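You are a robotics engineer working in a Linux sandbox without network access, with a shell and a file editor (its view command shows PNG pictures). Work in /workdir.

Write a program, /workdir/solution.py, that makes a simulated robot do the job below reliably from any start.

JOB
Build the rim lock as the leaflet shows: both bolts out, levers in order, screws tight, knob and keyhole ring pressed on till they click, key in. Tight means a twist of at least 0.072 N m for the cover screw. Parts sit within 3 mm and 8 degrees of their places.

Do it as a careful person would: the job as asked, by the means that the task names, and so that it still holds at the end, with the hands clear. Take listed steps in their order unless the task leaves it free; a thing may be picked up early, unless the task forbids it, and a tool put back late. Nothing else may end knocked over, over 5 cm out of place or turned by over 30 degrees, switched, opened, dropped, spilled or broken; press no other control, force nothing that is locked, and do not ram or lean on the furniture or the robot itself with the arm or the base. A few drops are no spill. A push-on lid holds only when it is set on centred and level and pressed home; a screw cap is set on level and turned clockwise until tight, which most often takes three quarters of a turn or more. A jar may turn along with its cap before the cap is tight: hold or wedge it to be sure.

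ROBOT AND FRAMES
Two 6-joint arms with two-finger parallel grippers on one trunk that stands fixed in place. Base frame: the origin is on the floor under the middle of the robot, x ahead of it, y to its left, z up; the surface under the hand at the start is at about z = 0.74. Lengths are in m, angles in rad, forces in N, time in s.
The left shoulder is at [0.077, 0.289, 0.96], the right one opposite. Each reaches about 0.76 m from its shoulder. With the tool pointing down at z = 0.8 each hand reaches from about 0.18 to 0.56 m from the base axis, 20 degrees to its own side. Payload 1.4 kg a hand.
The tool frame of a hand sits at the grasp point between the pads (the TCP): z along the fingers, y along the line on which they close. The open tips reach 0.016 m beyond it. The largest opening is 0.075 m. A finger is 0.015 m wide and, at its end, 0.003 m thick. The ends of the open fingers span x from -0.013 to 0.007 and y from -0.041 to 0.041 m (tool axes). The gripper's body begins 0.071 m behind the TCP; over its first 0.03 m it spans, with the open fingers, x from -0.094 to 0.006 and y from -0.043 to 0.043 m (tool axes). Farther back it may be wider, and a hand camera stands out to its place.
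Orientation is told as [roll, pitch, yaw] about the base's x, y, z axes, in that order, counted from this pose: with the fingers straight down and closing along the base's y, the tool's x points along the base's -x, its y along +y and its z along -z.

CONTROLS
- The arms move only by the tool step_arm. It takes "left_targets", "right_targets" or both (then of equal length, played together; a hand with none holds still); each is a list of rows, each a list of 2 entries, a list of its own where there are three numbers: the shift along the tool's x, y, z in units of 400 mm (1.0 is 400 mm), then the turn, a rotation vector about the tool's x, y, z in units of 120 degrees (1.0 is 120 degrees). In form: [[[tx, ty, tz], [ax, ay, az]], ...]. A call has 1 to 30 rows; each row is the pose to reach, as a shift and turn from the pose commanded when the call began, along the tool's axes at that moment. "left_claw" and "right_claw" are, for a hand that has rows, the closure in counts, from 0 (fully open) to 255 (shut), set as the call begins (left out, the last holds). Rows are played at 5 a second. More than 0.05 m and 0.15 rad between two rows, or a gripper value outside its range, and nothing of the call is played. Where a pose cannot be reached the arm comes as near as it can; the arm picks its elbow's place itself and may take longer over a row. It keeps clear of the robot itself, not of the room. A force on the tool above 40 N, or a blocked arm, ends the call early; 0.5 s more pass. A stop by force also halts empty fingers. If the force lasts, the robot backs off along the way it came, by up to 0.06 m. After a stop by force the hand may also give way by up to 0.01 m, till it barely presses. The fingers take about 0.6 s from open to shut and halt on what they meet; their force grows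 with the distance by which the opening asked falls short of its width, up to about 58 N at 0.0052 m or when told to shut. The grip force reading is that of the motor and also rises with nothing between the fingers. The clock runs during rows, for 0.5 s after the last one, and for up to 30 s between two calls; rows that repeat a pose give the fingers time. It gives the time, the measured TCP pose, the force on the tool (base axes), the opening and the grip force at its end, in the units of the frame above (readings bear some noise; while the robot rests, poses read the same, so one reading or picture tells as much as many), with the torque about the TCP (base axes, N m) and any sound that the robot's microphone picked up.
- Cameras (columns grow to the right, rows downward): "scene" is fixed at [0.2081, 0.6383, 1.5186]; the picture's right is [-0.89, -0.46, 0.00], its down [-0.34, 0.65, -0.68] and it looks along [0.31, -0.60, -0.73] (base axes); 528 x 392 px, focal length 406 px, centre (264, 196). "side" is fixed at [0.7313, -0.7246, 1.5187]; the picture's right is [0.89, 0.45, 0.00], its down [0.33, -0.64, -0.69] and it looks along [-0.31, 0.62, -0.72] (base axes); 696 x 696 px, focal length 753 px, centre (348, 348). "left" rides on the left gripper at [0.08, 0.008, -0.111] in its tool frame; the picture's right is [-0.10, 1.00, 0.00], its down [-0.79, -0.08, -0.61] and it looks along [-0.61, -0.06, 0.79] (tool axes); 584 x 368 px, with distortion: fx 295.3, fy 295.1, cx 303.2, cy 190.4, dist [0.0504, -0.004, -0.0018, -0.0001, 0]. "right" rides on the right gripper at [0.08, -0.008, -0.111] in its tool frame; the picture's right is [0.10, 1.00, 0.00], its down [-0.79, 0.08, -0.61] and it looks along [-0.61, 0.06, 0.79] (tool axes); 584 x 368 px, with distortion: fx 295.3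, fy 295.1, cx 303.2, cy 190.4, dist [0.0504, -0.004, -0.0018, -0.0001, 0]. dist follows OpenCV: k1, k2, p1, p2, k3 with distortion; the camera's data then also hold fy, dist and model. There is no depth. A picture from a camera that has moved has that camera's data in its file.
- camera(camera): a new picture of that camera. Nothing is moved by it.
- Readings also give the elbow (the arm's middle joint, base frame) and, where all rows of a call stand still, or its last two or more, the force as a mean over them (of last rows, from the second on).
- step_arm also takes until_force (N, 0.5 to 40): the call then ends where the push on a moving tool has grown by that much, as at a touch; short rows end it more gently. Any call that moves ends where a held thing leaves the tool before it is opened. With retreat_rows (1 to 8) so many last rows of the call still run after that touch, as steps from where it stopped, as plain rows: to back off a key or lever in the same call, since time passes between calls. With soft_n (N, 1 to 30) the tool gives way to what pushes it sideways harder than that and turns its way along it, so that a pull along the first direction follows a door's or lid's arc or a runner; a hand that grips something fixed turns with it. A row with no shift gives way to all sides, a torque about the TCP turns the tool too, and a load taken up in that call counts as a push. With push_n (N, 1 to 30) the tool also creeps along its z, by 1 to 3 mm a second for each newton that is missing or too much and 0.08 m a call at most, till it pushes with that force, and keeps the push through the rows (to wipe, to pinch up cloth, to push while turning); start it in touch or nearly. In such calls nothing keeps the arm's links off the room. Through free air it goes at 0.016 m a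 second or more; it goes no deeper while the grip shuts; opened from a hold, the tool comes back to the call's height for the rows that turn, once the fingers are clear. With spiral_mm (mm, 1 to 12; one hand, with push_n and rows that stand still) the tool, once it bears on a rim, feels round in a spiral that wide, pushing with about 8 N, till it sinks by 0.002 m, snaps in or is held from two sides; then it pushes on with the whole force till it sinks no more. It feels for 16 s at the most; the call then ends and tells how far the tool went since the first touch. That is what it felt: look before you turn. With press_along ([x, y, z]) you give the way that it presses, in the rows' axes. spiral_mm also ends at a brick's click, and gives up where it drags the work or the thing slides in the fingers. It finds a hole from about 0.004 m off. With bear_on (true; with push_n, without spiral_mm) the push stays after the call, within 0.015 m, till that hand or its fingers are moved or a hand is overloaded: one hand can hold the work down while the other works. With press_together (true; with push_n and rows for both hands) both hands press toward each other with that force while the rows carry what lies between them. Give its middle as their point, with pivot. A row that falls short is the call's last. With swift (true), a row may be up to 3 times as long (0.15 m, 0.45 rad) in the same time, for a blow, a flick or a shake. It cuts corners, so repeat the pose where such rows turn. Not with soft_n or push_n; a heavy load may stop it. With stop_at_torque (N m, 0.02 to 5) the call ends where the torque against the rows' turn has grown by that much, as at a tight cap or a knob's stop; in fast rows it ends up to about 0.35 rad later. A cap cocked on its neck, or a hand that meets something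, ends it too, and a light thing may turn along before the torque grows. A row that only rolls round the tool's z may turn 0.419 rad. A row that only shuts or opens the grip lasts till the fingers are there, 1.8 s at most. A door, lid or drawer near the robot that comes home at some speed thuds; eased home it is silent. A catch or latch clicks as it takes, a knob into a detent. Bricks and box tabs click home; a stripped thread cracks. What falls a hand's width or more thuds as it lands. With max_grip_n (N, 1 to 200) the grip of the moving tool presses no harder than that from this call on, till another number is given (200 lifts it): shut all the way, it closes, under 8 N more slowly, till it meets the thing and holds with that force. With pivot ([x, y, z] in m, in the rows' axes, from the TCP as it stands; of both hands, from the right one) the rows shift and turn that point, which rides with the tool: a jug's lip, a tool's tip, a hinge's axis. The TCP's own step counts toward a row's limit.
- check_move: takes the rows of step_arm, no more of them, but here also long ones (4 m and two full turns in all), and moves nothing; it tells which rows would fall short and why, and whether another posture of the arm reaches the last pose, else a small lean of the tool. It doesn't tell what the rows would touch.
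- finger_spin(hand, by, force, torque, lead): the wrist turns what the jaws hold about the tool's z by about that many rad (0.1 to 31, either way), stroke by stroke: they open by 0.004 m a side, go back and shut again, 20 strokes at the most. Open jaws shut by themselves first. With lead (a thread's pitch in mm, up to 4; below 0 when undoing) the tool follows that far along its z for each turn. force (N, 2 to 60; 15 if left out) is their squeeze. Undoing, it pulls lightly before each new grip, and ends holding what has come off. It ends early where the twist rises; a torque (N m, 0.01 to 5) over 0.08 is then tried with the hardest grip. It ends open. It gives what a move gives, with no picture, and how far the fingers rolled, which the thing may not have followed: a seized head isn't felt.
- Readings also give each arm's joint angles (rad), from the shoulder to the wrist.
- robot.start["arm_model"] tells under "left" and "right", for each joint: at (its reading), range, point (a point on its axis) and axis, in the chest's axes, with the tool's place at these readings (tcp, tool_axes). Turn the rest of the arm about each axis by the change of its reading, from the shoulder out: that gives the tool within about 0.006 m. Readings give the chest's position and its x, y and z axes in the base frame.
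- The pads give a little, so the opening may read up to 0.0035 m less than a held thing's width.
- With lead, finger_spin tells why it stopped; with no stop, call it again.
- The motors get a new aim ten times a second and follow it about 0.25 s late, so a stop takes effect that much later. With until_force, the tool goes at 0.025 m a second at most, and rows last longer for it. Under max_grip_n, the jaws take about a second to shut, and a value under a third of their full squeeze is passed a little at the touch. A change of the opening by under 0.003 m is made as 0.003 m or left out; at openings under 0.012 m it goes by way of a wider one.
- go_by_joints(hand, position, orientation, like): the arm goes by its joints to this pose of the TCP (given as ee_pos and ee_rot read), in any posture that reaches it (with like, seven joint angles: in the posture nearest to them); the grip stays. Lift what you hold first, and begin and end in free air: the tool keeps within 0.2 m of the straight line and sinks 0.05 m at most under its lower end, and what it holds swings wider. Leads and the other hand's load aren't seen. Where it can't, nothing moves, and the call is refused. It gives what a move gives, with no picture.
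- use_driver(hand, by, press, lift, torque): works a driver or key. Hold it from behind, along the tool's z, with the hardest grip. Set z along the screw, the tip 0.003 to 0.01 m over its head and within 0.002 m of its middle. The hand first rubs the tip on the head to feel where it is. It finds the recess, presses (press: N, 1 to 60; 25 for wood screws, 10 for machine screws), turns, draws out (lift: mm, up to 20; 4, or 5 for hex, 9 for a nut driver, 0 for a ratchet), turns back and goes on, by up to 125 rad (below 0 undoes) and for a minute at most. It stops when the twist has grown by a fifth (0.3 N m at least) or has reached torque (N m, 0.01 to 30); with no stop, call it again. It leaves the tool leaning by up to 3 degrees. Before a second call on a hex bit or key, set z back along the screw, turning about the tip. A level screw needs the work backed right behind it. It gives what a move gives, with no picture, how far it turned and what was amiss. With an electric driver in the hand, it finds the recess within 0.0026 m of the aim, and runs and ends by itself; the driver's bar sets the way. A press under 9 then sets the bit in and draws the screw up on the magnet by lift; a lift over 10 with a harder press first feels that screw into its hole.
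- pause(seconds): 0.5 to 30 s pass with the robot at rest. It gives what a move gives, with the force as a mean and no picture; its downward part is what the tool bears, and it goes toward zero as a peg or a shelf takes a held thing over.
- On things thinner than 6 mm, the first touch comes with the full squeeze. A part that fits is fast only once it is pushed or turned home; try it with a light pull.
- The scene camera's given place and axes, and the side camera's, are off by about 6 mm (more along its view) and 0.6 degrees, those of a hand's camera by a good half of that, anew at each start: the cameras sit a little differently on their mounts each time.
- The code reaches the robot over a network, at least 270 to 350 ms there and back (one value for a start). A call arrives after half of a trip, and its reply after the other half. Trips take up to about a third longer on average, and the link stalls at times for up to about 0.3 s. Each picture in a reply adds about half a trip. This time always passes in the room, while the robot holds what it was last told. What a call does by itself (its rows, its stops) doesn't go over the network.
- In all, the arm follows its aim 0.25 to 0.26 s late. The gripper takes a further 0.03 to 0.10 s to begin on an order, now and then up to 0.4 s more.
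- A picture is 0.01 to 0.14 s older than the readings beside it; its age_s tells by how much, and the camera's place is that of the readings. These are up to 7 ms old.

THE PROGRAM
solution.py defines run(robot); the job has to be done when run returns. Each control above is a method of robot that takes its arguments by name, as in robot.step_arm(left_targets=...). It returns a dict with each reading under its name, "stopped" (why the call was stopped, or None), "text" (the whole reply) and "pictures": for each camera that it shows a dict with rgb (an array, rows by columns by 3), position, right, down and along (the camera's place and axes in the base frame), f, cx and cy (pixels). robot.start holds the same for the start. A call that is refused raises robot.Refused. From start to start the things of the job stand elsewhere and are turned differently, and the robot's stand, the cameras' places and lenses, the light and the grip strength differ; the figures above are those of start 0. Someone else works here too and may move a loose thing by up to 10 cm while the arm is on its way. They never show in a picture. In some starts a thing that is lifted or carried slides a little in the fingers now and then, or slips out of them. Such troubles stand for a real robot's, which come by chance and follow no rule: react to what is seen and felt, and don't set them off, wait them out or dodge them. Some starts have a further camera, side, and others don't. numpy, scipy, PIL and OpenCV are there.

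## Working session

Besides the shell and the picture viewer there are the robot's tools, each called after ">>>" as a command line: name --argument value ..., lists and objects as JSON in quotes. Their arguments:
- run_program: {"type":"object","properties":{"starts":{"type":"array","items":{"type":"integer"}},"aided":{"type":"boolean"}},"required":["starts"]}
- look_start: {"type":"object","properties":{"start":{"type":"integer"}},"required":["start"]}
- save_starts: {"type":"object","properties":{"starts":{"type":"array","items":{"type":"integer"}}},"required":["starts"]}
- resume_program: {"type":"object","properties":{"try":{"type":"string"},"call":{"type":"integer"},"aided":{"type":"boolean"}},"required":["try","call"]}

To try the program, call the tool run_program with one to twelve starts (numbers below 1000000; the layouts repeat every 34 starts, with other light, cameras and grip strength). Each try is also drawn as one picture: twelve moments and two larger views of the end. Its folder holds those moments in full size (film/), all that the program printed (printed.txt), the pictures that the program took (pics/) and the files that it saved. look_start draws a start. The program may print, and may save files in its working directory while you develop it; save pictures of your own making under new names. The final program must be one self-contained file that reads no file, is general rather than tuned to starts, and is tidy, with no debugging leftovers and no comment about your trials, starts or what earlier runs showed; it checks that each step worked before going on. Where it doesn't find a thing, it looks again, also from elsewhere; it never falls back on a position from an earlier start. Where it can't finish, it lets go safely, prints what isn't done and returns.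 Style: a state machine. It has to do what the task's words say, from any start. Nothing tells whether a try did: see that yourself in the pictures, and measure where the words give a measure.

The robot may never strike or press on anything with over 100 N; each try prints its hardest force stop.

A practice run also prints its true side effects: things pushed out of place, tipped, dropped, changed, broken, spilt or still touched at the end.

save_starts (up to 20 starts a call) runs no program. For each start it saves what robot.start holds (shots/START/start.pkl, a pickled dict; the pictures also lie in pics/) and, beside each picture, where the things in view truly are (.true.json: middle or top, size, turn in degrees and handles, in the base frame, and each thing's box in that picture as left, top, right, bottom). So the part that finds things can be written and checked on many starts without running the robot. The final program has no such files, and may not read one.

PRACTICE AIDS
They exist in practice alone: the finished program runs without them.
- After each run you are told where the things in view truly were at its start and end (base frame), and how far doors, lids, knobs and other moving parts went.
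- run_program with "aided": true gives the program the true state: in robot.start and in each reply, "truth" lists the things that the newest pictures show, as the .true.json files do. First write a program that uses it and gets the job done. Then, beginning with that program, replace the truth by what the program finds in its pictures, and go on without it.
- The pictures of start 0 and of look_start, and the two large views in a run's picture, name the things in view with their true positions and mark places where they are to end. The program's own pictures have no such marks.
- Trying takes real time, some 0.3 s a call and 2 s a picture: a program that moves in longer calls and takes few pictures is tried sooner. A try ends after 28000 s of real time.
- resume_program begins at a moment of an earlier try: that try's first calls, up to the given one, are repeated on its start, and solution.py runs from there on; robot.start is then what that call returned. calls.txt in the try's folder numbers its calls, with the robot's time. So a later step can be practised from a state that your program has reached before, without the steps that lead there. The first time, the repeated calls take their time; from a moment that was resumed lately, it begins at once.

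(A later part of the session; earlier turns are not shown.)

```bash
cd /workdir; cat src/d_view.py src/d_wfit.py src/e_find.py
```

```text
# ---------------------------------------------------------------- pictures and edge fitting

def sample(image, uv):
    """Bilinear samples of an image at an array of pixel positions."""
    count = uv[..., 0].size
    grid = np.zeros((count // 1024 + 1, 1024, 2), np.float32)
    grid.reshape(-1, 2)[:count] = uv.reshape(-1, 2)
    values = cv2.remap(image, grid, None, cv2.INTER_LINEAR, borderMode=cv2.BORDER_REPLICATE)
    return values.reshape(-1, *image.shape[2:])[:count].reshape(uv.shape[:-1] + image.shape[2:])


def colour_balance(rgb):
    """Gains that undo a camera's colour cast, judged by the greenest part of a picture, which is the table."""
    pixels = cv2.blur(rgb, (5, 5)).reshape(-1, 3) + 8.0
    green = pixels[:, 1] / pixels[:, 0]
    table = np.median(pixels[green > np.percentile(green, 75)], axis=0)
    return np.float32(TABLE_COLOUR * table[1] / table)


class View:
    """One picture of a hand camera, with the camera's pose and the hand's own shapes in its frame."""
    COLOURS = np.array([[0.3, 0.55, 0.15], [0.6, -0.6, 0.0], [0.4, 0.4, -0.8]], np.float32)

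    def __init__(self, picture, camera=None):
        self.picture, self.rgb = picture, picture["rgb"]
        self.focal = np.array([picture["f"], picture["fy"]])
        self.middle = np.array([picture["cx"], picture["cy"]]) - 0.5
        self.distortion = np.array(picture["dist"])
        self.camera, self.balance = camera, 1.0
        self.hand = []
        self.materials = None
        self.scene = {}

    @property
    def eye(self):
        return self.camera[:3, 3]

    def project(self, points):
        """Pixel positions; points out of sight land far outside the picture."""
        local = (points - self.eye) @ self.camera[:3, :3]
        xy = local[..., :2] / np.maximum(local[..., 2:], 1e-3)
        xy = np.clip(xy, -2, 2)
        x, y = xy[..., 0], xy[..., 1]
        k1, k2, p1, p2 = self.distortion[:4]
        r = x * x + y * y
        skew = np.stack([2 * p1 * x * y + p2 * (r + 2 * x * x), p1 * (r + 2 * y * y) + 2 * p2 * x * y], -1)
        return (xy * (1 + k1 * r + k2 * r * r)[..., None] + skew) * self.focal + self.middle

    def ground(self, height):
        """The point of a level plane that each pixel shows."""
        uv = np.dstack(np.meshgrid(*map(np.arange, self.rgb.shape[1::-1])))
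        xy = cv2.undistortPoints(((uv - self.middle) / self.focal).reshape(-1, 1, 2), np.eye(3), self.distortion)
        rays = np.dstack([xy.reshape(uv.shape), np.ones(uv.shape[:2])]) @ self.camera[:3, :3].T
        return self.eye + rays * (height - self.eye[2]) / np.minimum(rays[..., 2:], -0.05)

    def keep(self, things):
        """Makes it a picture to compare later ones with, by noting where the things now are."""
        self.scene = {thing: thing.where for thing in things}
        return self

    def shows(self, uv, margin=3):
        return ((uv > margin) & (uv < np.array(self.rgb.shape[1::-1]) - 1 - margin)).all(-1)

    def tints(self, blur):
        """Log of brightness, of green over red and of blue over green at each pixel."""
        rgb = (cv2.GaussianBlur(np.float32(self.rgb), (0, 0), blur) + 8) * self.balance
        r, g, b = np.moveaxis(np.log(np.minimum(rgb, 255 * np.min(self.balance))), -1, 0)
        return np.dstack([(r + g + b) / 3, g - r, b - g])

    def slopes(self, cue, coarse):
        """Gradients as a tensor per pixel, scaled so that the picture's grain is about 1.

        The cue "shade" takes brightness and colour, "tint" only the table's green, which
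        passes over the highlights on steel.
        """
        if coarse:
            tensor = self.slopes(cue, False)
            return cv2.GaussianBlur(tensor / (1 + (tensor[..., :1] + tensor[..., 2:]) / 30), (0, 0), 1.0)
        if cue == "shade":
            image = cv2.GaussianBlur(self.rgb.astype(np.float32), (0, 0), 0.7) @ self.COLOURS.T
            least = 0.004 * cv2.GaussianBlur(image[..., 0], (0, 0), 4)[..., None] + 0.1
        else:
            image, least = self.tints(0.9)[..., 1:] * np.float32([1, 0]), 0.002
        gx, gy = (cv2.Scharr(image, cv2.CV_32F, *d) / 32 for d in ((1, 0), (0, 1)))
        scale = np.hypot(1.5 * np.median(np.abs(gx[:150:2, ::2]), axis=(0, 1)), least).astype(np.float32) * 1.7
        gx, gy = gx / scale, gy / scale
        return np.dstack([np.einsum("ijk,ijk->ij", a, b) for a, b in ((gx, gx), (gx, gy), (gy, gy))])

    def contrast(self, uv, normals, cue, coarse=False):
        """Strength of the edge that runs across each normal, less that of one along it."""
        xx, xy, yy = np.moveaxis(sample(self.slopes(cue, coarse), uv), -1, 0)
        u, v = np.moveaxis(normals.astype(np.float32), -1, 0)
        across = np.maximum(xx * (u * u) + xy * (2 * u * v) + yy * (v * v), 0)
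        return np.maximum(np.sqrt(across) - np.sqrt(np.maximum(xx + yy - across, 0)), 0)

    def hand_shapes(self):
        return [(shape, self.camera @ where) for shape, where in self.hand]

    def sees(self, points, things=()):
        """Tells which points lie in the picture, hidden neither by the hand nor by the things."""
        seen = self.shows(self.project(points))
        for shape, where in [*self.hand_shapes(), *things]:
            back = inv(where)
            seen[seen] = ~shape.hides(apply(back, points[seen]), apply(back, self.eye))
        return seen

    def visible_edges(self, shape, where, others=(), most=10000):
        """Points and tangents, in the shape's frame, of its edges that this picture shows."""
        rows = shape.edges(apply(inv(where), self.eye))
        rows = rows[::len(rows) // most + 1]
        probes = apply(where, rows[:, :3] + 0.5 * rows[:, 6:])
        rows = rows[self.sees(probes, [(shape, where), *others]) & (probes[:, 2] > TABLE - 3)]
        return rows[:, :3], rows[:, 3:6]

    def outline(self, points, tangents):
        """Pixel positions, unit normals and lengths in pixels of edge pieces."""
        uv = self.project(points)
        along = self.project(points + tangents) - uv
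        return uv, unit(along[..., ::-1] * (1, -1)), np.linalg.norm(along, axis=-1)

    def edge_offsets(self, uv, normals, spread, cue):
        """How far along each normal the picture's nearest edge lies, and how far to trust it."""
        steps = np.arange(-np.ceil(2.5 * spread + 1), np.ceil(2.5 * spread + 1) + 0.1, 0.5)
        across = normals[:, None]
        line, along = uv[:, None] + across * steps[:, None], across[..., ::-1] * (1, -1)
        profile = sum(self.contrast(line + s * along, across, cue) for s in (-1, 0, 1)) / 3
        before, here, after = profile[:, :-4], profile[:, 2:-2], profile[:, 4:]
        peak = (here >= profile[:, 1:-3]) & (here > profile[:, 3:-1]) & (here > np.maximum(before, after))
        offsets = steps[2:-2] + 0.5 * (after - before) / np.maximum(2 * here - before - after, 1e-6)
        votes = peak * np.sqrt(here) * here ** 2 / (here ** 2 + 6) * np.exp(-0.5 * (offsets / spread) ** 2)
        return (votes * np.where(peak, offsets, 0)).sum(1) / (votes.sum(1) + 1e-9), votes.sum(1) / (votes.sum(1) + 0.7)



def twist_about(frame, twist):
    """The motion, in the base frame, of a twist given in the axes of `frame`."""
    return frame @ pose(twist[:3], rot(twist[3:])) @ inv(frame)


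def pixel_motion(view, points, frame):
    """How the points' pixels move with each of the six parts of a twist."""
    axes = frame[:3, :3].T
    moves = [*axes, *np.cross(axes[:, None], points - frame[:3, 3])]
    uv = view.project(points)
    return np.stack([(view.project(points + 1e-3 * move) - uv) * 1e3 for move in moves], -1)


class Match:
    """Lays a shape's edges over those in some pictures."""

    def __init__(self, views, shape, others=(), cue="shade"):
        self.views, self.shape, self.others, self.cue = views, shape, others, cue
        self.covariance = None

    def _edges(self, where, most):
        """For each picture, up to `most` of the visible edge pieces in the shape's own frame."""
        for view in self.views:
            points, tangents = view.visible_edges(self.shape, where, self.others, most)
            if len(points) > 5:
                yield view, points, tangents

    def search(self, guess, frame, *ranges):
        """The best of the poses on a grid of twists (six ranges, in mm and degrees) about `frame`."""
        twists = np.array(list(itertools.product(*ranges))) * sigmas(1, 1)
        total = -1e-4 * np.linalg.norm(twists, axis=1)
        for view, points, tangents in self._edges(guess, 500):
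            points, tangents = apply(guess, points), tangents @ guess[:3, :3].T
            uv, normals, lengths = view.outline(points, tangents)
            motion = pixel_motion(view, points, frame).reshape(-1, 6)
            for chunk in np.array_split(np.arange(len(twists)), len(twists) // 2000 + 1):
                moved = uv + (twists[chunk] @ motion.T).reshape(len(chunk), -1, 2)
                contrast = view.contrast(moved, normals, self.cue, coarse=True)
                total[chunk] += (contrast / (contrast + 2)) @ np.minimum(lengths, 1.5)
        return twist_about(frame, twists[total.argmax()]) @ guess

    def refine(self, guess, frame, doubt, spreads=(2.5, 1.5, 1, 0.7, 0.7)):
        """Least-squares pose near the guess; `doubt` holds the guess's spread in the axes of `frame`."""
        twist, where = np.zeros(6), guess
        for step, spread in enumerate(spreads):
            if step in (0, len(spreads) - 2):
                edges = list(self._edges(where, 2500))
            normal, pull = np.diag(doubt ** -2.0), -twist / doubt ** 2
            for view, points, tangents in edges:
                points = apply(where, points)
                uv, normals, lengths = view.outline(points, tangents @ where[:3, :3].T)
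                offsets, trust = view.edge_offsets(uv, normals, spread, self.cue)
                rows = np.einsum("nik,ni->nk", pixel_motion(view, points, frame), normals)
                weights = trust * np.minimum(lengths, 1.5) / (2 + spread ** 2)
                normal += (rows.T * weights) @ rows
                pull += rows.T @ (weights * offsets)
            twist += np.linalg.solve(normal, pull * (1.5 if step < len(spreads) - 1 else 1))
            where = twist_about(frame, twist) @ guess
        axes = np.kron(np.eye(2), frame[:3, :3])
        self.covariance = axes @ np.linalg.inv(normal) @ axes.T
        return where

    def ribbing(self, view, where):
        """A factor for how plainly a picture shows the coils of a spring; 1 if it cannot tell."""
        if self.shape is not SPRING or np.linalg.norm(view.eye - where[:3, 3]) > 280:
            return 1.0
        points = apply(where, [(x, 0, z) for x in (-2, 0, 2) for z in steps(9, 0.5)])
        uv, normals, _ = view.outline(points, where[:3, 2])
        contrast = view.contrast(uv, normals[:, ::-1] * (1, -1), "shade")[view.sees(points, self.others)]
        return (np.sum(0.3 + 2.5 * contrast / (contrast + 3)) + 10) / (len(contrast) + 10)

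    def score(self, where):
        """The share, from 0 to 1, of the shape's visible edges that the pictures bear out."""
        found, expected = 0.0, 15.0
        for view, points, tangents in self._edges(where, 1500):
            uv, normals, lengths = view.outline(apply(where, points), tangents @ where[:3, :3].T)
            found += view.edge_offsets(uv, normals, 0.7, self.cue)[1] @ np.minimum(lengths, 1.5) * self.ribbing(view, where)
            expected += np.minimum(lengths, 1.5).sum()
        return found / expected


# ---------------------------------------------------------------- finding things by their colours

def ramp(values, low, high):
    return np.clip((values - low) / (high - low), 0, 1)


def sharpness(sights):
    """How large the table looks along some lines of sight; 1 from 250 mm straight above."""
    return np.abs(sights[..., 2]) * 250 / (sights ** 2).sum(-1)


def silhouette(view, things, grow):
    """Marks the pixels that some things may cover."""
    mask = np.zeros(view.rgb.shape[:2], np.uint8)
    for shape, where in things:
        for corners in shape.corners:
            points = apply(where, corners)
            points = points[(points - view.eye) @ view.camera[:3, 2] > 10]
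            if len(points) > 2:
                cv2.fillConvexPoly(mask, cv2.convexHull(np.rint(view.project(points)).astype(np.int32)), 1)
    return cv2.dilate(mask, np.ones((2 * grow + 1,) * 2, np.uint8)) > 0


def clarity(view, cameras, spots):
    """From 0 to 1, how well each spot on the table would show if a picture were taken from each of some poses."""
    free = np.pad(~silhouette(view, view.hand_shapes(), 14)[14:-14, 14:-14], 14).astype(np.float32)
    return np.array([sample(free, view.project(apply(view.camera @ inv(camera), spots)))
                     * ramp(sharpness(spots - camera[:3, 3]), 0.28, 0.55).astype(np.float32) for camera in cameras])


def materials(view):
    """How much each pixel looks like each material, from 0 to 255, judged against the table near it."""
    tints = view.tints(0.8)
    light, green, blue = np.moveaxis(tints, -1, 0)
    free = ~silhouette(view, view.hand_shapes(), 4)
    teal = free & (green > 0.1) & (green < 0.45) & (blue < 0.7 * green + 0.02) & (blue > -0.15)
    usual = np.median(tints[teal], axis=0) if teal.sum() > 500 else np.array([4.9, 0.2, 0.0])
    plain = free & (np.abs(green - usual[1]) < 0.09) & (np.abs(blue - usual[2]) < 0.06)
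    bright = (light > usual[0] + 0.3) & (green > -0.03) & (blue > -0.15)
    broad = cv2.morphologyEx((bright | ~free).astype(np.uint8), cv2.MORPH_OPEN, np.ones((61, 61), np.uint8)) > 0
    sunlit = free & bright & (broad | (green > 0.06))
    weights = ((plain & (light > usual[0] - 0.25)) | sunlit).astype(np.float32)[..., None]
    sums = cv2.GaussianBlur(np.dstack([tints * weights, weights]), (0, 0), 14)
    light, green, blue = np.moveaxis(tints - (sums[..., :3] + 0.01 * usual) / (sums[..., 3:] + 0.01), -1, 0)
    warm = ramp(-green - blue, 0.22, 0.42) * ramp(-blue, 0.02, 0.1)
    dark = ramp(-light, -0.3, -0.1) * ramp(blue - green, 0.1, 0.2) * (1 - warm)
    foreign = np.maximum(ramp(-green, 0.04, 0.11), ramp(np.abs(blue), 0.1, 0.2))
    glaring = ramp(light, 0.05, 0.25) * foreign
    shares = {"free": free, "table": 1 - foreign, "any": foreign, "warm": warm, "dark": dark, "steel": foreign * (1 - warm),
              "brass": np.maximum(warm, glaring), "white": glaring * ramp(blue, -0.22, -0.12),
              "yellow": ramp(-blue, 0.3, 0.5) * ramp(-green, 0.1, 0.2), "red": ramp(blue - green, 0.5, 0.8),
              "green": ramp(green - blue, 0.25, 0.5), "blue": ramp(blue, 0.2, 0.35)}
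    return {name: (share * 255).astype(np.uint8) for name, share in shares.items()}


class Chart:
    """What some pictures show of a level plane, seen from above.

    For each material named, `looks` tells from -1 to 1 how much each cell looks like it; slightly below 0 where it was not seen.
    """
    CELL = 2.0
    LOW, HIGH = np.array([150.0, -660.0]), np.array([830.0, 600.0])

    def __init__(self, views, height, known, *names):
        eyes = np.array([view.eye[:2] for view in views])
        self.low = np.maximum(self.LOW, eyes.min(0) - 420)
        axes = [np.arange(a, b, self.CELL) for a, b in zip(self.low, np.minimum(self.HIGH, eyes.max(0) + 420))]
        self.cells = np.dstack([*np.meshgrid(*axes, indexing="ij"), np.full([len(a) for a in axes], height)])
        votes, weights = -0.0002, 0.001
        for view in views:
            view.materials = view.materials or materials(view)
            uv = view.project(self.cells).astype(np.float32)
            clear = ((view.materials["free"] > 0) & ~silhouette(view, known, 2)).astype(np.float32)
            weight = cv2.remap(clear, uv, None, cv2.INTER_LINEAR) * sharpness(self.cells - view.eye).astype(np.float32) ** 4
            shares = np.array([cv2.remap(view.materials[name], uv, None, cv2.INTER_LINEAR) for name in names])
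            votes, weights = votes + weight * (shares / np.float32(127.5) - 1), weights + weight
        self.looks = votes / weights


def table_top(looks):
    """Marks the cells of a chart that lie within the table's edges, given how much each looks like the table."""
    plain, patch = (looks > 0.3).astype(np.uint8), np.ones((11, 11), np.uint8)
    plain = cv2.morphologyEx(plain, cv2.MORPH_OPEN, patch, borderValue=0)
    return plain.any() and cv2.fillConvexPoly(plain, cv2.convexHull(cv2.findNonZero(plain)), 1) > 0


def stencils(shape, rest, yaws):
    """For each yaw, weights over the shape's footprint and over a band round it."""
    stride = 2 if shape.radius > 50 else 1
    voxels = stride * np.argwhere(shape.voxels[::stride, ::stride, ::stride])
    points = apply(rest, shape.origin + (voxels + 0.5) * shape.VOXEL)[:, :2]
    half = int(np.linalg.norm(points, axis=1).max() / Chart.CELL) + 10
    fine = np.zeros((4 * (2 * half + 1),) * 2, np.uint8)
    fine[tuple((4 * (points / Chart.CELL + half + 0.5)).astype(int).T)] = 1
    fine = cv2.morphologyEx(fine, cv2.MORPH_CLOSE, np.ones((3, 3), np.uint8))
    away = ndimage.distance_transform_edt(1 - fine) * Chart.CELL / 4
    masks = np.dstack([fine, (away > 2 + shape.radius / 60) & (away < 7 + shape.radius / 20)]).astype(np.float32)
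    masks = cv2.resize(masks, None, fx=0.25, fy=0.25, interpolation=cv2.INTER_AREA)
    for yaw in yaws:
        turned = cv2.warpAffine(masks, cv2.getRotationMatrix2D((half, half), yaw, 1), masks.shape[:2])
        yield np.moveaxis(turned / turned.sum((0, 1)), -1, 0)


def likely_places(part, rest, views, known, count):
    """The places at which the colours best suit the part, as (suitability, frame on the table)."""
    mark = part.mark or part.shape
    chart = Chart(views, TABLE + apply(rest, mark.centre)[2], known, part.colour, part.ground or part.colour)
    inside, around = chart.looks[0], chart.looks[1] * (1 if part.ground else -1)
    yaws = [0.0] if part.is_round(rest) else np.arange(0, 360, np.clip(600 / mark.radius, 4, 20))
    best, headings = np.full_like(inside, -1), np.zeros_like(inside)
    for yaw, (inner, outer) in zip(yaws, stencils(mark, rest, yaws)):
        fit = (cv2.filter2D(inside, -1, inner, borderType=cv2.BORDER_CONSTANT)
               + cv2.filter2D(around, -1, outer, borderType=cv2.BORDER_CONSTANT)) / 2
        headings[fit > best], best = yaw, np.maximum(best, fit)
    if part.ground == "table":
        best *= table_top(around)
    peaks = np.argwhere((best == ndimage.maximum_filter(best, int(mark.radius / 5) + 5)) & (best > 0.22))
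    peaks = sorted(map(tuple, peaks), key=lambda cell: -best[cell])[:count]
    return [(best[i, j], flat(*chart.cells[i, j, :2], TABLE, float(headings[i, j]))) for i, j in peaks]


def best_views(views, shape, where, known, count):
    """The pictures that show most of a shape, and show it largest."""
    points = apply(where, shape.some(40))
    worth = [view.sees(points, known).mean() ** 2 * view.eye[2] / np.linalg.norm(view.eye - points.mean(0)) ** 2
             for view in views]
    return [views[k] for k in np.argsort(worth)[::-1][:count] if worth[k] > 0.3 * max(worth)]


def fit_lying(part, guess, views, known):
    """Score and pose of a part that lies about where its colours were seen."""
    shift, yaw = 4 + part.shape.radius / 30, 6 + 400 / part.shape.radius
    match = Match(views, part.shape, known, part.cue)
    frame = pose(apply(guess, part.shape.centre))
    stride = max(1.0, shift / 6)
    yaws = [0] if part.is_round(guess) else steps(yaw, min(5.0, 150 * stride / part.shape.radius))
    guess = match.search(guess, frame, steps(shift, stride), steps(shift, stride), [0], [0], [0], yaws)
    if part.rock:
        for scale in (1, 0.5):
            rock = steps(part.rock * scale, 4 * scale)
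            guess = match.search(guess, frame, *[steps(6 * scale, 3 * scale)] * 2, rock, rock, rock, steps(2, 2) * scale)
    found = match.refine(guess, frame, part.looseness + sigmas((0, 0, 0.8), 0))
    return match.score(found), found


def search(part, rest, views, known):
    """Sightings of a part as (likelihood, pose), the best first."""
    sightings, middle = [], pose(apply(rest, (part.mark or part.shape).centre) * (1, 1, 0))
    for suitability, place in likely_places(part, rest, views, known, 6 if part.cue == "tint" else 3):
        chosen = best_views(views, part.shape, place @ rest, known, 3)
        score, found = max((fit_lying(part, place @ middle @ flat(0, 0, 0, flip) @ inv(middle) @ rest, chosen, known)
                            for flip in ((0,) if part.is_round(rest) else (0, 180))), key=lambda fit: fit[0])
        if (gaps(apply(found, part.shape.some(100)), known) < 0.5).mean() < 0.15:
            sightings.append((score * suitability, found))
    return sorted(sightings, key=lambda s: -s[0])
```

```bash
cd /workdir; cat src/e_kin.py src/f_arm.py
```

```text
# ---------------------------------------------------------------- arm geometry

def spun(axis, angles):
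    """Poses that turn about the x, y or z axis (0, 1 or 2) by an array of angles."""
    i, j = (axis + 1) % 3, (axis + 2) % 3
    t = np.tile(np.eye(4), (*np.shape(angles), 1, 1))
    t[..., i, i] = t[..., j, j] = np.cos(angles)
    t[..., j, i] = np.sin(angles)
    t[..., i, j] = -t[..., j, i]
    return t


class Linkage:
    """Kinematics of one arm. At zero the upper arm stands, the forearm is level and the hand hangs."""
    AXES = (2, 1, 1, 1, 0, 2)
    STRETCHED = 0.2 - np.pi / 2

    def __init__(self, model, chest):
        moving = [0, 1, 3, 4, 5, 6]
        at, limits, axes, points = (np.array(model[k])[moving] for k in ("at", "range", "axis", "point"))
        points = (points + chest) * 1000
        tool = pose((np.array(model["tcp"]) + chest) * 1000, Rotation.from_matrix(model["tool_axes"]).as_matrix().T)
        wrist = points[4] + axes[4] * ((points[5] - points[4]) @ axes[4])
        self.base = np.r_[points[0, :2], points[1, 2]]
        self.lengths = np.linalg.norm(np.diff([self.base, *points[1:4], wrist], axis=0), axis=1)
        self.wrist = apply(inv(tool), wrist)
        offset, upper, fore, drop = self.lengths
        self.links = [pose(self.base), pose(X * offset), pose(Z * upper), pose(X * fore), pose(-Z * drop), pose()]
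        self.flange = inv(pose(self.wrist, HAND_DOWN))
        start = self.joints(tool)
        signs = np.sign([frame[:3, k] @ axis for frame, k, axis in zip(self.frames(start), self.AXES, axes)])
        self.limits = np.sort(start[:, None] + signs[:, None] * (limits - at[:, None]))

    def frames(self, joints):
        """The pose of each link, and last that of the tool."""
        frames = [np.eye(4)]
        for link, axis, angle in zip(self.links, self.AXES, np.moveaxis(joints, -1, 0)):
            frames.append(frames[-1] @ link @ spun(axis, angle))
        return frames[1:] + [frames[-1] @ self.flange]

    def tool(self, joints):
        return self.frames(joints)[-1]

    def joints(self, tool):
        """Joint angles for tool poses; NaN where the arm is too short."""
        offset, upper, fore, drop = self.lengths
        x, y, z = np.moveaxis(tool[..., :3, :3] @ self.wrist + tool[..., :3, 3] - self.base, -1, 0)
        yaw = np.arctan2(y, x)
        m = spun(2, -yaw)[..., :3, :3] @ tool[..., :3, :3] @ HAND_DOWN
        pitch = np.arctan2(m[..., 0, 2], m[..., 2, 2])
        out, up = np.hypot(x, y) - offset + drop * np.sin(pitch), z + drop * np.cos(pitch)
        span = np.hypot(out, up)
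        with np.errstate(invalid="ignore"):
            shoulder = np.arctan2(out, up) - np.arccos((upper ** 2 + span ** 2 - fore ** 2) / (2 * upper * span))
            elbow = np.arcsin((upper ** 2 + fore ** 2 - span ** 2) / (2 * upper * fore))
            side = -np.arcsin(m[..., 1, 2])
        return np.stack([yaw, shoulder, elbow, pitch - shoulder - elbow, side,
                         np.arctan2(m[..., 1, 0], m[..., 1, 1])], -1)

    def leeway(self, joints):
        """Degrees left to the nearest joint limit or to the stretched elbow."""
        room = np.minimum(joints - self.limits[:, 0], self.limits[:, 1] - joints)
        room[..., 2] = np.minimum(room[..., 2], (joints[..., 2] - self.STRETCHED) / 2)
        return np.degrees(np.nan_to_num(room.min(-1), nan=-1.0))

# ---------------------------------------------------------------- one arm

TIPS = 16 * Z


def hand_points(opening):
    """Points on the fingers, palm, wrist and camera, in the tool's frame."""
    points = []
    for z in (16, 14, 11, 8, 4, 0, -5, -11, -18, -26, -37, -50):
        back, front, inner, outer = (np.interp(-z, -FINGER[:, 0], column) for column in FINGER.T[1:])
        points += [(x, side * (opening / 2 + y), z) for x in np.linspace(back, front, 5 if z > 6 else 7)
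                   for y in (inner, outer) for side in (1, -1)]
    points += itertools.product(np.linspace(-94, 9, 6), np.linspace(-48, 48, 6), [-55])
    points += itertools.product((-94, -44, 9), (-48, 48), (-80, -105))
    points += itertools.product((-85, -44, -5), (-38, 38), (-140, -200))
    points += itertools.product((40, 74, 102), (-20, 20), (-104, -132))
    return np.array(points)


def hand_shapes(opening):
    return [(FINGERS[side], pose((0, side * opening / 2, 0))) for side in (1, -1)] + [(PALM, pose())]


def platform_gap(points):
    """How far points stay from the platform that the arms stand on."""
    return np.maximum(points[..., 0] - 160, points[..., 2] - 860)


def glide(start, end, stride=30.0, with_start=False):
    """Evenly spaced poses on the straight way from start to end."""
    shift, swing = end[:3, 3] - start[:3, 3], rotvec(end[:3, :3] @ start[:3, :3].T)
    count = int(max(np.linalg.norm(shift) / stride, np.linalg.norm(swing) / 0.1)) + 1
    return [nudged(start, np.r_[shift, swing] * k / count, start[:3, 3]) for k in range(not with_start, count + 1)]


def way_in(tools):
    """The direction from which the open hand comes to a thing that lies on the bench."""
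    return unit(Z - 2 * tools[..., :3, 2])


def camera_pose(picture):
    axes = np.array([picture["right"], picture["down"], picture["along"]]).T
    return pose(np.array(picture["position"]) * 1000, Rotation.from_matrix(axes).as_matrix())


class Uncharted:
    """What is taken for granted about the bench until it has been surveyed."""
    HEADROOM = 90

    def roof(self, points):
        return TABLE + 35

    def leaflet_gap(self, points):
        return LEAFLET_FOOT + LEAFLET_SLOPE * (points[..., 2] - TABLE) - points[..., 0]


class Arm:
    """Moves one hand in true coordinates and takes its pictures.

    The motors' readings are off by a constant angle and a little sag at each joint, and the
    camera and the shoulder sit a little off their mounts. `errors` holds all that once it has
    been measured. The first joint also has some play, which is kept track of as it turns.
    """
    SAFE_HEIGHT = TABLE + 125
    LAG = np.array([2.5, 3.5, 6.5, 6.5, 2.8, 3.0]) / 1000
    SHAKE = np.outer([1, -0.85, 0.7, -0.55, 0.4, -0.25, 0.1, 0], [8, 12, -11, 16, 12, 14]) / 1000
    ERROR_DOUBT = np.r_[np.radians([2.0] * 6), 5e-5, 8e-5, 2e-4, 2e-4, sigmas(0.8, 0.3), sigmas(5, 0.7)]
    PLAY = 0.0015
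    STIFFNESS = np.array([80, 80, 80, 10, 10, 10]) * 1000.0
    ATTITUDES = [turn(Z, yaw) @ turn(Y, -tilt) @ turn(X, lean) @ HAND_DOWN
                 for yaw in range(-165, 180, 15) for tilt in (-20, -10, 0, 10, 20, 30) for lean in (-15, 0, 15)]

    def __init__(self, robot, side):
        self.robot, self.side = robot, side
        self.sign = 1 if side == "left" else -1
        self.linkage = Linkage(robot.start["arm_model"][side], np.array(robot.start["chest position"]))
        self.swing, self.play_taken, self.clicked = 0.0, 0.0, False
        self.take(robot.start)
        self.lose_aim()
        self.mount = inv(self.reading) @ camera_pose(robot.start["pictures"][side])
        self.balance = colour_balance(robot.start["pictures"][side]["rgb"])
        self.errors = np.zeros(len(self.ERROR_DOUBT))
        self.unload()
        self.ground = Uncharted()

    def take(self, reply):
        """Keeps the readings of a reply."""
        orientation = Rotation.from_euler("xyz", reply[f"{self.side}_ee_rot"]).as_matrix() @ HAND_DOWN
        reading = pose(np.array(reply[f"{self.side}_ee_pos"]) * 1000, orientation)
        swing = self.linkage.joints(reading)[0]
        self.swing, self.play_taken = swing, np.clip(self.play_taken + self.swing - swing, -self.PLAY, self.PLAY)
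        self.reading = nudged(reading, np.r_[0, 0, 0, Z * self.play_taken], self.linkage.base)
        self.opening = reply[f"{self.side}_opening"] * 1000
        self.clicked |= bool(re.search("heard:.*(snap|click)", reply["text"]))
        self.reply = reply

    # ---- readings and true poses

    def camera(self, reading, errors):
        joints = self.linkage.joints(reading)
        frames = self.linkage.frames(joints)
        weight = apply(reading, (-44, 0, -110))
        levers = [np.cross(f[:3, k], f[:3, 3] - weight)[2] for f, k in zip(frames[1:5], Linkage.AXES[1:5])]
        joints += errors[:6] + np.r_[0, errors[6:10] * levers, 0]
        camera = self.linkage.tool(joints) @ self.mount @ pose(errors[10:13], rot(errors[13:16]))
        return nudged(camera, errors[16:], self.linkage.base)

    def true_pose(self, reading):
        return self.camera(reading, self.errors) @ inv(self.mount)

    @property
    def tool(self):
        return self.true_pose(self.reading)

    def rough_joints(self, tools):
        shoulder = nudged(pose(), self.errors[16:], self.linkage.base)
        mount = self.mount @ pose(self.errors[10:13], rot(self.errors[13:16]))
        return self.linkage.joints(inv(shoulder) @ tools @ self.mount @ inv(mount)) - self.errors[:6]

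    def leeway(self, tools):
        return self.linkage.leeway(self.rough_joints(tools))

    def reading_for(self, tool):
        if self.leeway(tool) < -3:
            raise Setback(f"a pose is out of the {self.side} arm's reach")
        reading = self.linkage.tool(self.rough_joints(tool))
        return reading @ inv(self.true_pose(reading)) @ tool

    # ---- moves

    def lose_aim(self):
        self.aim, self.aim_known = self.reading, False

    def try_play(self, aims, **options):
        """Commands a row of poses, given as the motors read them, and tells whether it was played to its end."""
        for chunk in np.array_split(np.array(aims), (len(aims) - 1) // 30 + 1):
            rows = [[list(s[:3, 3] / 400), list(np.degrees(rotvec(s[:3, :3])) / 120)] for s in inv(self.aim) @ chunk]
            self.take(self.robot.step_arm(**{f"{self.side}_targets": rows}, **options))
            self.aim = chunk[-1]
            if self.reply["stopped"] or "out of reach" in self.reply["text"]:
                self.lose_aim()
                return False
        return True

    def play(self, aims, **options):
        if not self.try_play(aims, **options):
            raise Setback(self.reply["stopped"] or f"the {self.side} hand fell short of a pose")

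    def compliance(self, tool, point=TIPS):
        """By how much each joint's aim has to lead for every newton that a point of the tool presses down."""
        frames = self.linkage.frames(self.rough_joints(tool) + self.errors[:6])
        arms = [np.cross(apply(frames[-1], point) - f[:3, 3], f[:3, k])[2] for f, k in zip(frames, Linkage.AXES)]
        return np.nan_to_num(arms) / self.STIFFNESS

    def droop(self, tool):
        """By how much the load pulls each joint down."""
        return self.weight * self.compliance(tool, self.load.mean(0)) if self.weight else 0.0

    def aims_for(self, tools, forces=0.0, point=TIPS):
        """Aims that take the hand from the first of some poses through the others, pressing down with some forces.

        Each leads its pose by as much as friction, the load and the force hold the joints back.
        """
        joints, lags = self.linkage.joints(np.array([self.reading_for(tool) for tool in tools])), [np.zeros(6)]
        for turned in np.nan_to_num(np.diff(joints, axis=0)):
            lags.append(np.clip(lags[-1] + 2 * turned, -self.LAG, self.LAG))
        leads = np.array(lags) - self.droop(tools[-1]) + np.outer(forces, self.compliance(tools[-1], point))
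        return list(self.linkage.tool(joints + leads)[1:])

    def move(self, target, stride=15.0, force=0.0):
        self.follow(self.aims_for(glide(self.tool, target, stride, True), force))

    def rock(self, aims):
        """Plays aims that swing to and fro and die away, which leaves the first joint in the middle of its play."""
        self.play(glide(self.aim, aims[0], 15.0) + aims[1:])
        self.play_taken = 0.0
        self.take(self.reply)

    def ease(self, target, *onward, force=0.0):
        """Goes to a pose, shakes the friction out of the joints there, and goes on through some further poses."""
        joints = self.linkage.joints(self.reading_for(target)) - self.droop(target)
        forces = force * np.linspace(0, 1, len(onward) + 1) ** 4
        self.rock([*self.linkage.tool(joints + np.r_[self.SHAKE[-1:], self.SHAKE]), *self.aims_for([target, *onward], forces)])

    def land(self, target, way, height, touch=False):
        """Comes straight down on a pose, and again if the fingertips end too far off. With `touch` they may stop on the table."""
        goal = shifted(target, -2 * touch * Z)
        for attempt in range(6):
            self.ease(*glide(shifted(goal, height * way), goal, 4.0, True))
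            miss = twist_between(self.tool, target, TIPS)
            if touch:
                miss[2] = min(miss[2] + 1.0, 0)
            if np.linalg.norm(miss[:3] / (1.3, 1.3, 0.7)) < 1 + attempt / 5 or np.linalg.norm(miss[:3]) > 10:
                break
            goal = nudged(goal, 0.4 * miss, apply(goal, TIPS))
        if np.linalg.norm(miss[:3]) > 4:
            raise Setback(f"something is in the way of the {self.side} hand")

    def press(self):
        """Presses straight down, harder and harder, till something clicks or the robot will press no more."""
        start, compliance = self.aim, self.compliance(self.tool)
        for force in (6, 10, 14, 18, 22, 26, 30, 33, 40):
            aim = self.linkage.tool(self.linkage.joints(start) + compliance * force)
            if not self.try_play(glide(self.aim, aim, 6.0) + [aim] * 2):
                return
            if self.clicked:
                break
        self.play(glide(self.aim, start, 10.0))

    def drag(self, by):
        """Bears lightly on what the fingertips touch, and draws it along."""
        start = self.tool
        self.move(start, force=3.0)
        self.move(shifted(start, by), 5.0, 3.0)
        self.move(shifted(self.tool, 20 * Z))

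    def outline(self, joints):
        """Where the points of the hand and of its load truly are at some joint angles."""
        return apply(self.true_pose(self.linkage.tool(joints)), np.vstack([hand_points(self.opening), self.load]))

    def lifted(self, joints, rise, back):
        """Joint angles with the tool that much higher and nearer. At its limits the arm draws in and the wrist gives way."""
        inward = -turn(Z, np.degrees(joints[0])) @ X
        options = self.linkage.joints(np.array([shifted(self.linkage.tool(joints), Z * rise + inward * (back + by))
                                                for by in np.linspace(0, rise, 8)]))
        bent = np.nan_to_num(options[:, 2], nan=-np.pi) > min(joints[2], self.linkage.STRETCHED + 0.06) - 1e-6
        chosen = options[bent.argmax()] if bent.any() else joints
        return np.clip(chosen, self.linkage.limits[:, 0] + 0.02, self.linkage.limits[:, 1] - 0.02)

    def route(self, start, end, level):
        """Joint angles for the way up, across and down. The hand and its load cross above a level, clear of the leaflet."""
        def climb(joints, back=0.0):
            rise = max(0.0, level - self.outline(joints)[:, 2].min())
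            return [self.lifted(joints, by, back) for by in np.linspace(0, rise, int(rise / 20) + 2)]

        def leaflet_gap(way):
            return min(self.ground.leaflet_gap(self.outline(joints)).min() for joints in way)

        up, down = climb(start), climb(end)
        sweep = np.linspace(up[-1], down[-1], int(np.abs(down[-1] - up[-1]).max() / 0.09) + 2)
        for back in range(0, 200, 30):
            across = [climb(joints, back)[-1] for joints in sweep]
            if leaflet_gap(across) > min(20, leaflet_gap([up[-1], down[-1]]) - 4):
                break
        return up, across, down[::-1]

    def travel(self, target):
        """Goes to a pose in free air, no higher than it takes to clear what lies beneath the way."""
        start, end = self.linkage.joints(self.reading), self.linkage.joints(self.reading_for(target))
        points = np.vstack([self.outline(joints) for joints in self.route(start, end, self.SAFE_HEIGHT)[1]])
        spare = (points[:, 2] - self.ground.roof(points)).min() - self.ground.HEADROOM
        up, across, down = self.route(start, end, self.SAFE_HEIGHT - max(spare, 0))
        if not self.aim_known:
            self.follow(self.linkage.tool(np.array(up)))
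            self.regain_aim()
            up = up[-1:]
        self.follow(self.linkage.tool(np.array([*up[1:], *across, *down]) - self.droop(target)))

    def unload(self):
        self.load, self.weight = np.zeros((0, 3)), 0.0

    def follow(self, poses):
        self.play([aim for a, b in zip([self.aim, *poses], poses) for aim in glide(a, b, 40.0)])

    def regain_aim(self):
        """Commands an absolute pose, so that the relative rows count from a known one."""
        angles = Rotation.from_matrix(self.aim[:3, :3] @ HAND_DOWN).as_euler("xyz")
        self.take(self.robot.go_by_joints(hand=self.side, position=list(self.aim[:3, 3] / 1000),
                                          orientation=list(angles)))
        self.aim_known = True

    def set_opening(self, width, force=200):
        claw = int(np.clip(round(255 * (1 - width / WIDEST)), 0, 255))
        for play in (self.try_play, self.play):
            if play([self.aim] * (4 if force > 8 else 8), max_grip_n=force, **{f"{self.side}_claw": claw}):
                break

    def open_wide(self):
        if self.opening < WIDEST - 1:
            self.set_opening(WIDEST)

    def withdraw(self):
        """Lets go of whatever the fingers may have caught, and takes them back and up as far as that can be done."""
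        self.unload()
        self.try_play(glide(self.aim, self.reading))
        self.set_opening(self.opening + 4)
        self.try_play(glide(self.aim, shifted(self.reading, 30 * way_in(self.reading)), 8.0))

    @property
    def rest(self):
        return pose((230, self.sign * 400, 960), turn(Z, self.sign * 20) @ HAND_DOWN)

    @property
    def parked(self):
        return np.linalg.norm((self.tool - self.rest)[:3, 3]) < 40

    def park(self):
        if not self.parked:
            self.travel(self.rest)

    # ---- pictures

    def place(self, view):
        """Sets the camera's pose, its colours and the hand's shapes of a picture by the present calibration."""
        view.camera, view.balance = self.camera(view.reading, self.errors), self.balance
        view.hand = [(shape, inv(self.mount) @ where) for shape, where in view.shapes]

    def look(self):
        self.take(self.robot.pause(seconds=0.5))
        view = View(self.robot.camera(camera=self.side)["pictures"][self.side])
        view.arm, view.reading, view.shapes = self, self.reading, hand_shapes(self.opening)
        self.place(view)
        return view

    def find_eye(self, pictures):
        """Measures where the camera sits on the hand, from the mean of some pictures of the open fingers."""
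        hand = pose(Z * 2 * TABLE)
        view = View(dict(pictures[0], rgb=np.mean([picture["rgb"] for picture in pictures], axis=0)), hand @ self.mount)
        match = Match([view], open_jaws(self.sign))
        jaws = match.search(hand, view.camera, steps(9, 0.6), steps(9, 0.6), steps(15, 1.5), [0], [0], [0])
        jaws = match.refine(jaws, view.camera, sigmas(4, 0.2), (2.5, 2, 1.5, 1, 0.7, 0.7, 0.7))
        self.mount = inv(jaws) @ view.camera

    def vantages(self, spot, distances):
        """Reachable poses from which the camera has a spot in plain sight, and how poor each view is."""
        sight = self.mount[:3, :3] @ unit(np.array([0, -0.27, 1]))
        tools = np.array([pose(spot - r @ (self.mount[:3, 3] + sight * d), r) for d in distances for r in self.ATTITUDES])
        slants = np.degrees(np.arccos(-tools[:, 2, :3] @ sight))
        flaws = np.maximum(slants, 22) + np.repeat(distances, len(self.ATTITUDES)) / 8 - min(distances) / 8
        ok = self.leeway(tools) > 5
        points = apply_each(tools[ok], hand_points(WIDEST)[::3])
        ok[ok] = ((points[..., 2] > self.ground.roof(points) + 35) & (self.ground.leaflet_gap(points) > 15)
                  & (platform_gap(points) > 25)).all(1)
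        return tools[ok], flaws[ok]

    def effort(self, tools):
        """Degrees by which the busiest joint has to turn to get to each pose."""
        return np.degrees(np.abs(self.rough_joints(tools) - self.linkage.joints(self.reading)).max(-1))

    def look_at(self, spot, distances):
        tools, flaws = self.vantages(spot, distances)
        if not len(tools):
            raise Setback(f"the {self.side} camera cannot be brought to a place")
        self.travel(tools[np.argmin(flaws + 0.25 * self.effort(tools))])
        return self.look()

    def stereo(self, spot, distances):
        """Two poses that see a spot from well apart, and how poor the pair is."""
        tools, flaws = self.vantages(spot, distances)
        if not len(tools):
            return np.inf, []
        sights = unit(apply_each(tools, self.mount[None, :3, 3])[:, 0] - spot)
        some = np.argsort(flaws + 0.05 * self.effort(tools))[:400]
        apart = np.degrees(np.arccos(np.clip(sights[some] @ sights[some].T, -1, 1)))
        joints = np.degrees(self.rough_joints(tools[some]))
        costs = (flaws[some, None] + flaws[some] + 1.5 * np.maximum(32 - apart, 0)
                 + 0.05 * np.abs(joints[:, None] - joints).max(-1))
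        return costs.min(), tools[some[list(np.unravel_index(costs.argmin(), costs.shape))]]
```

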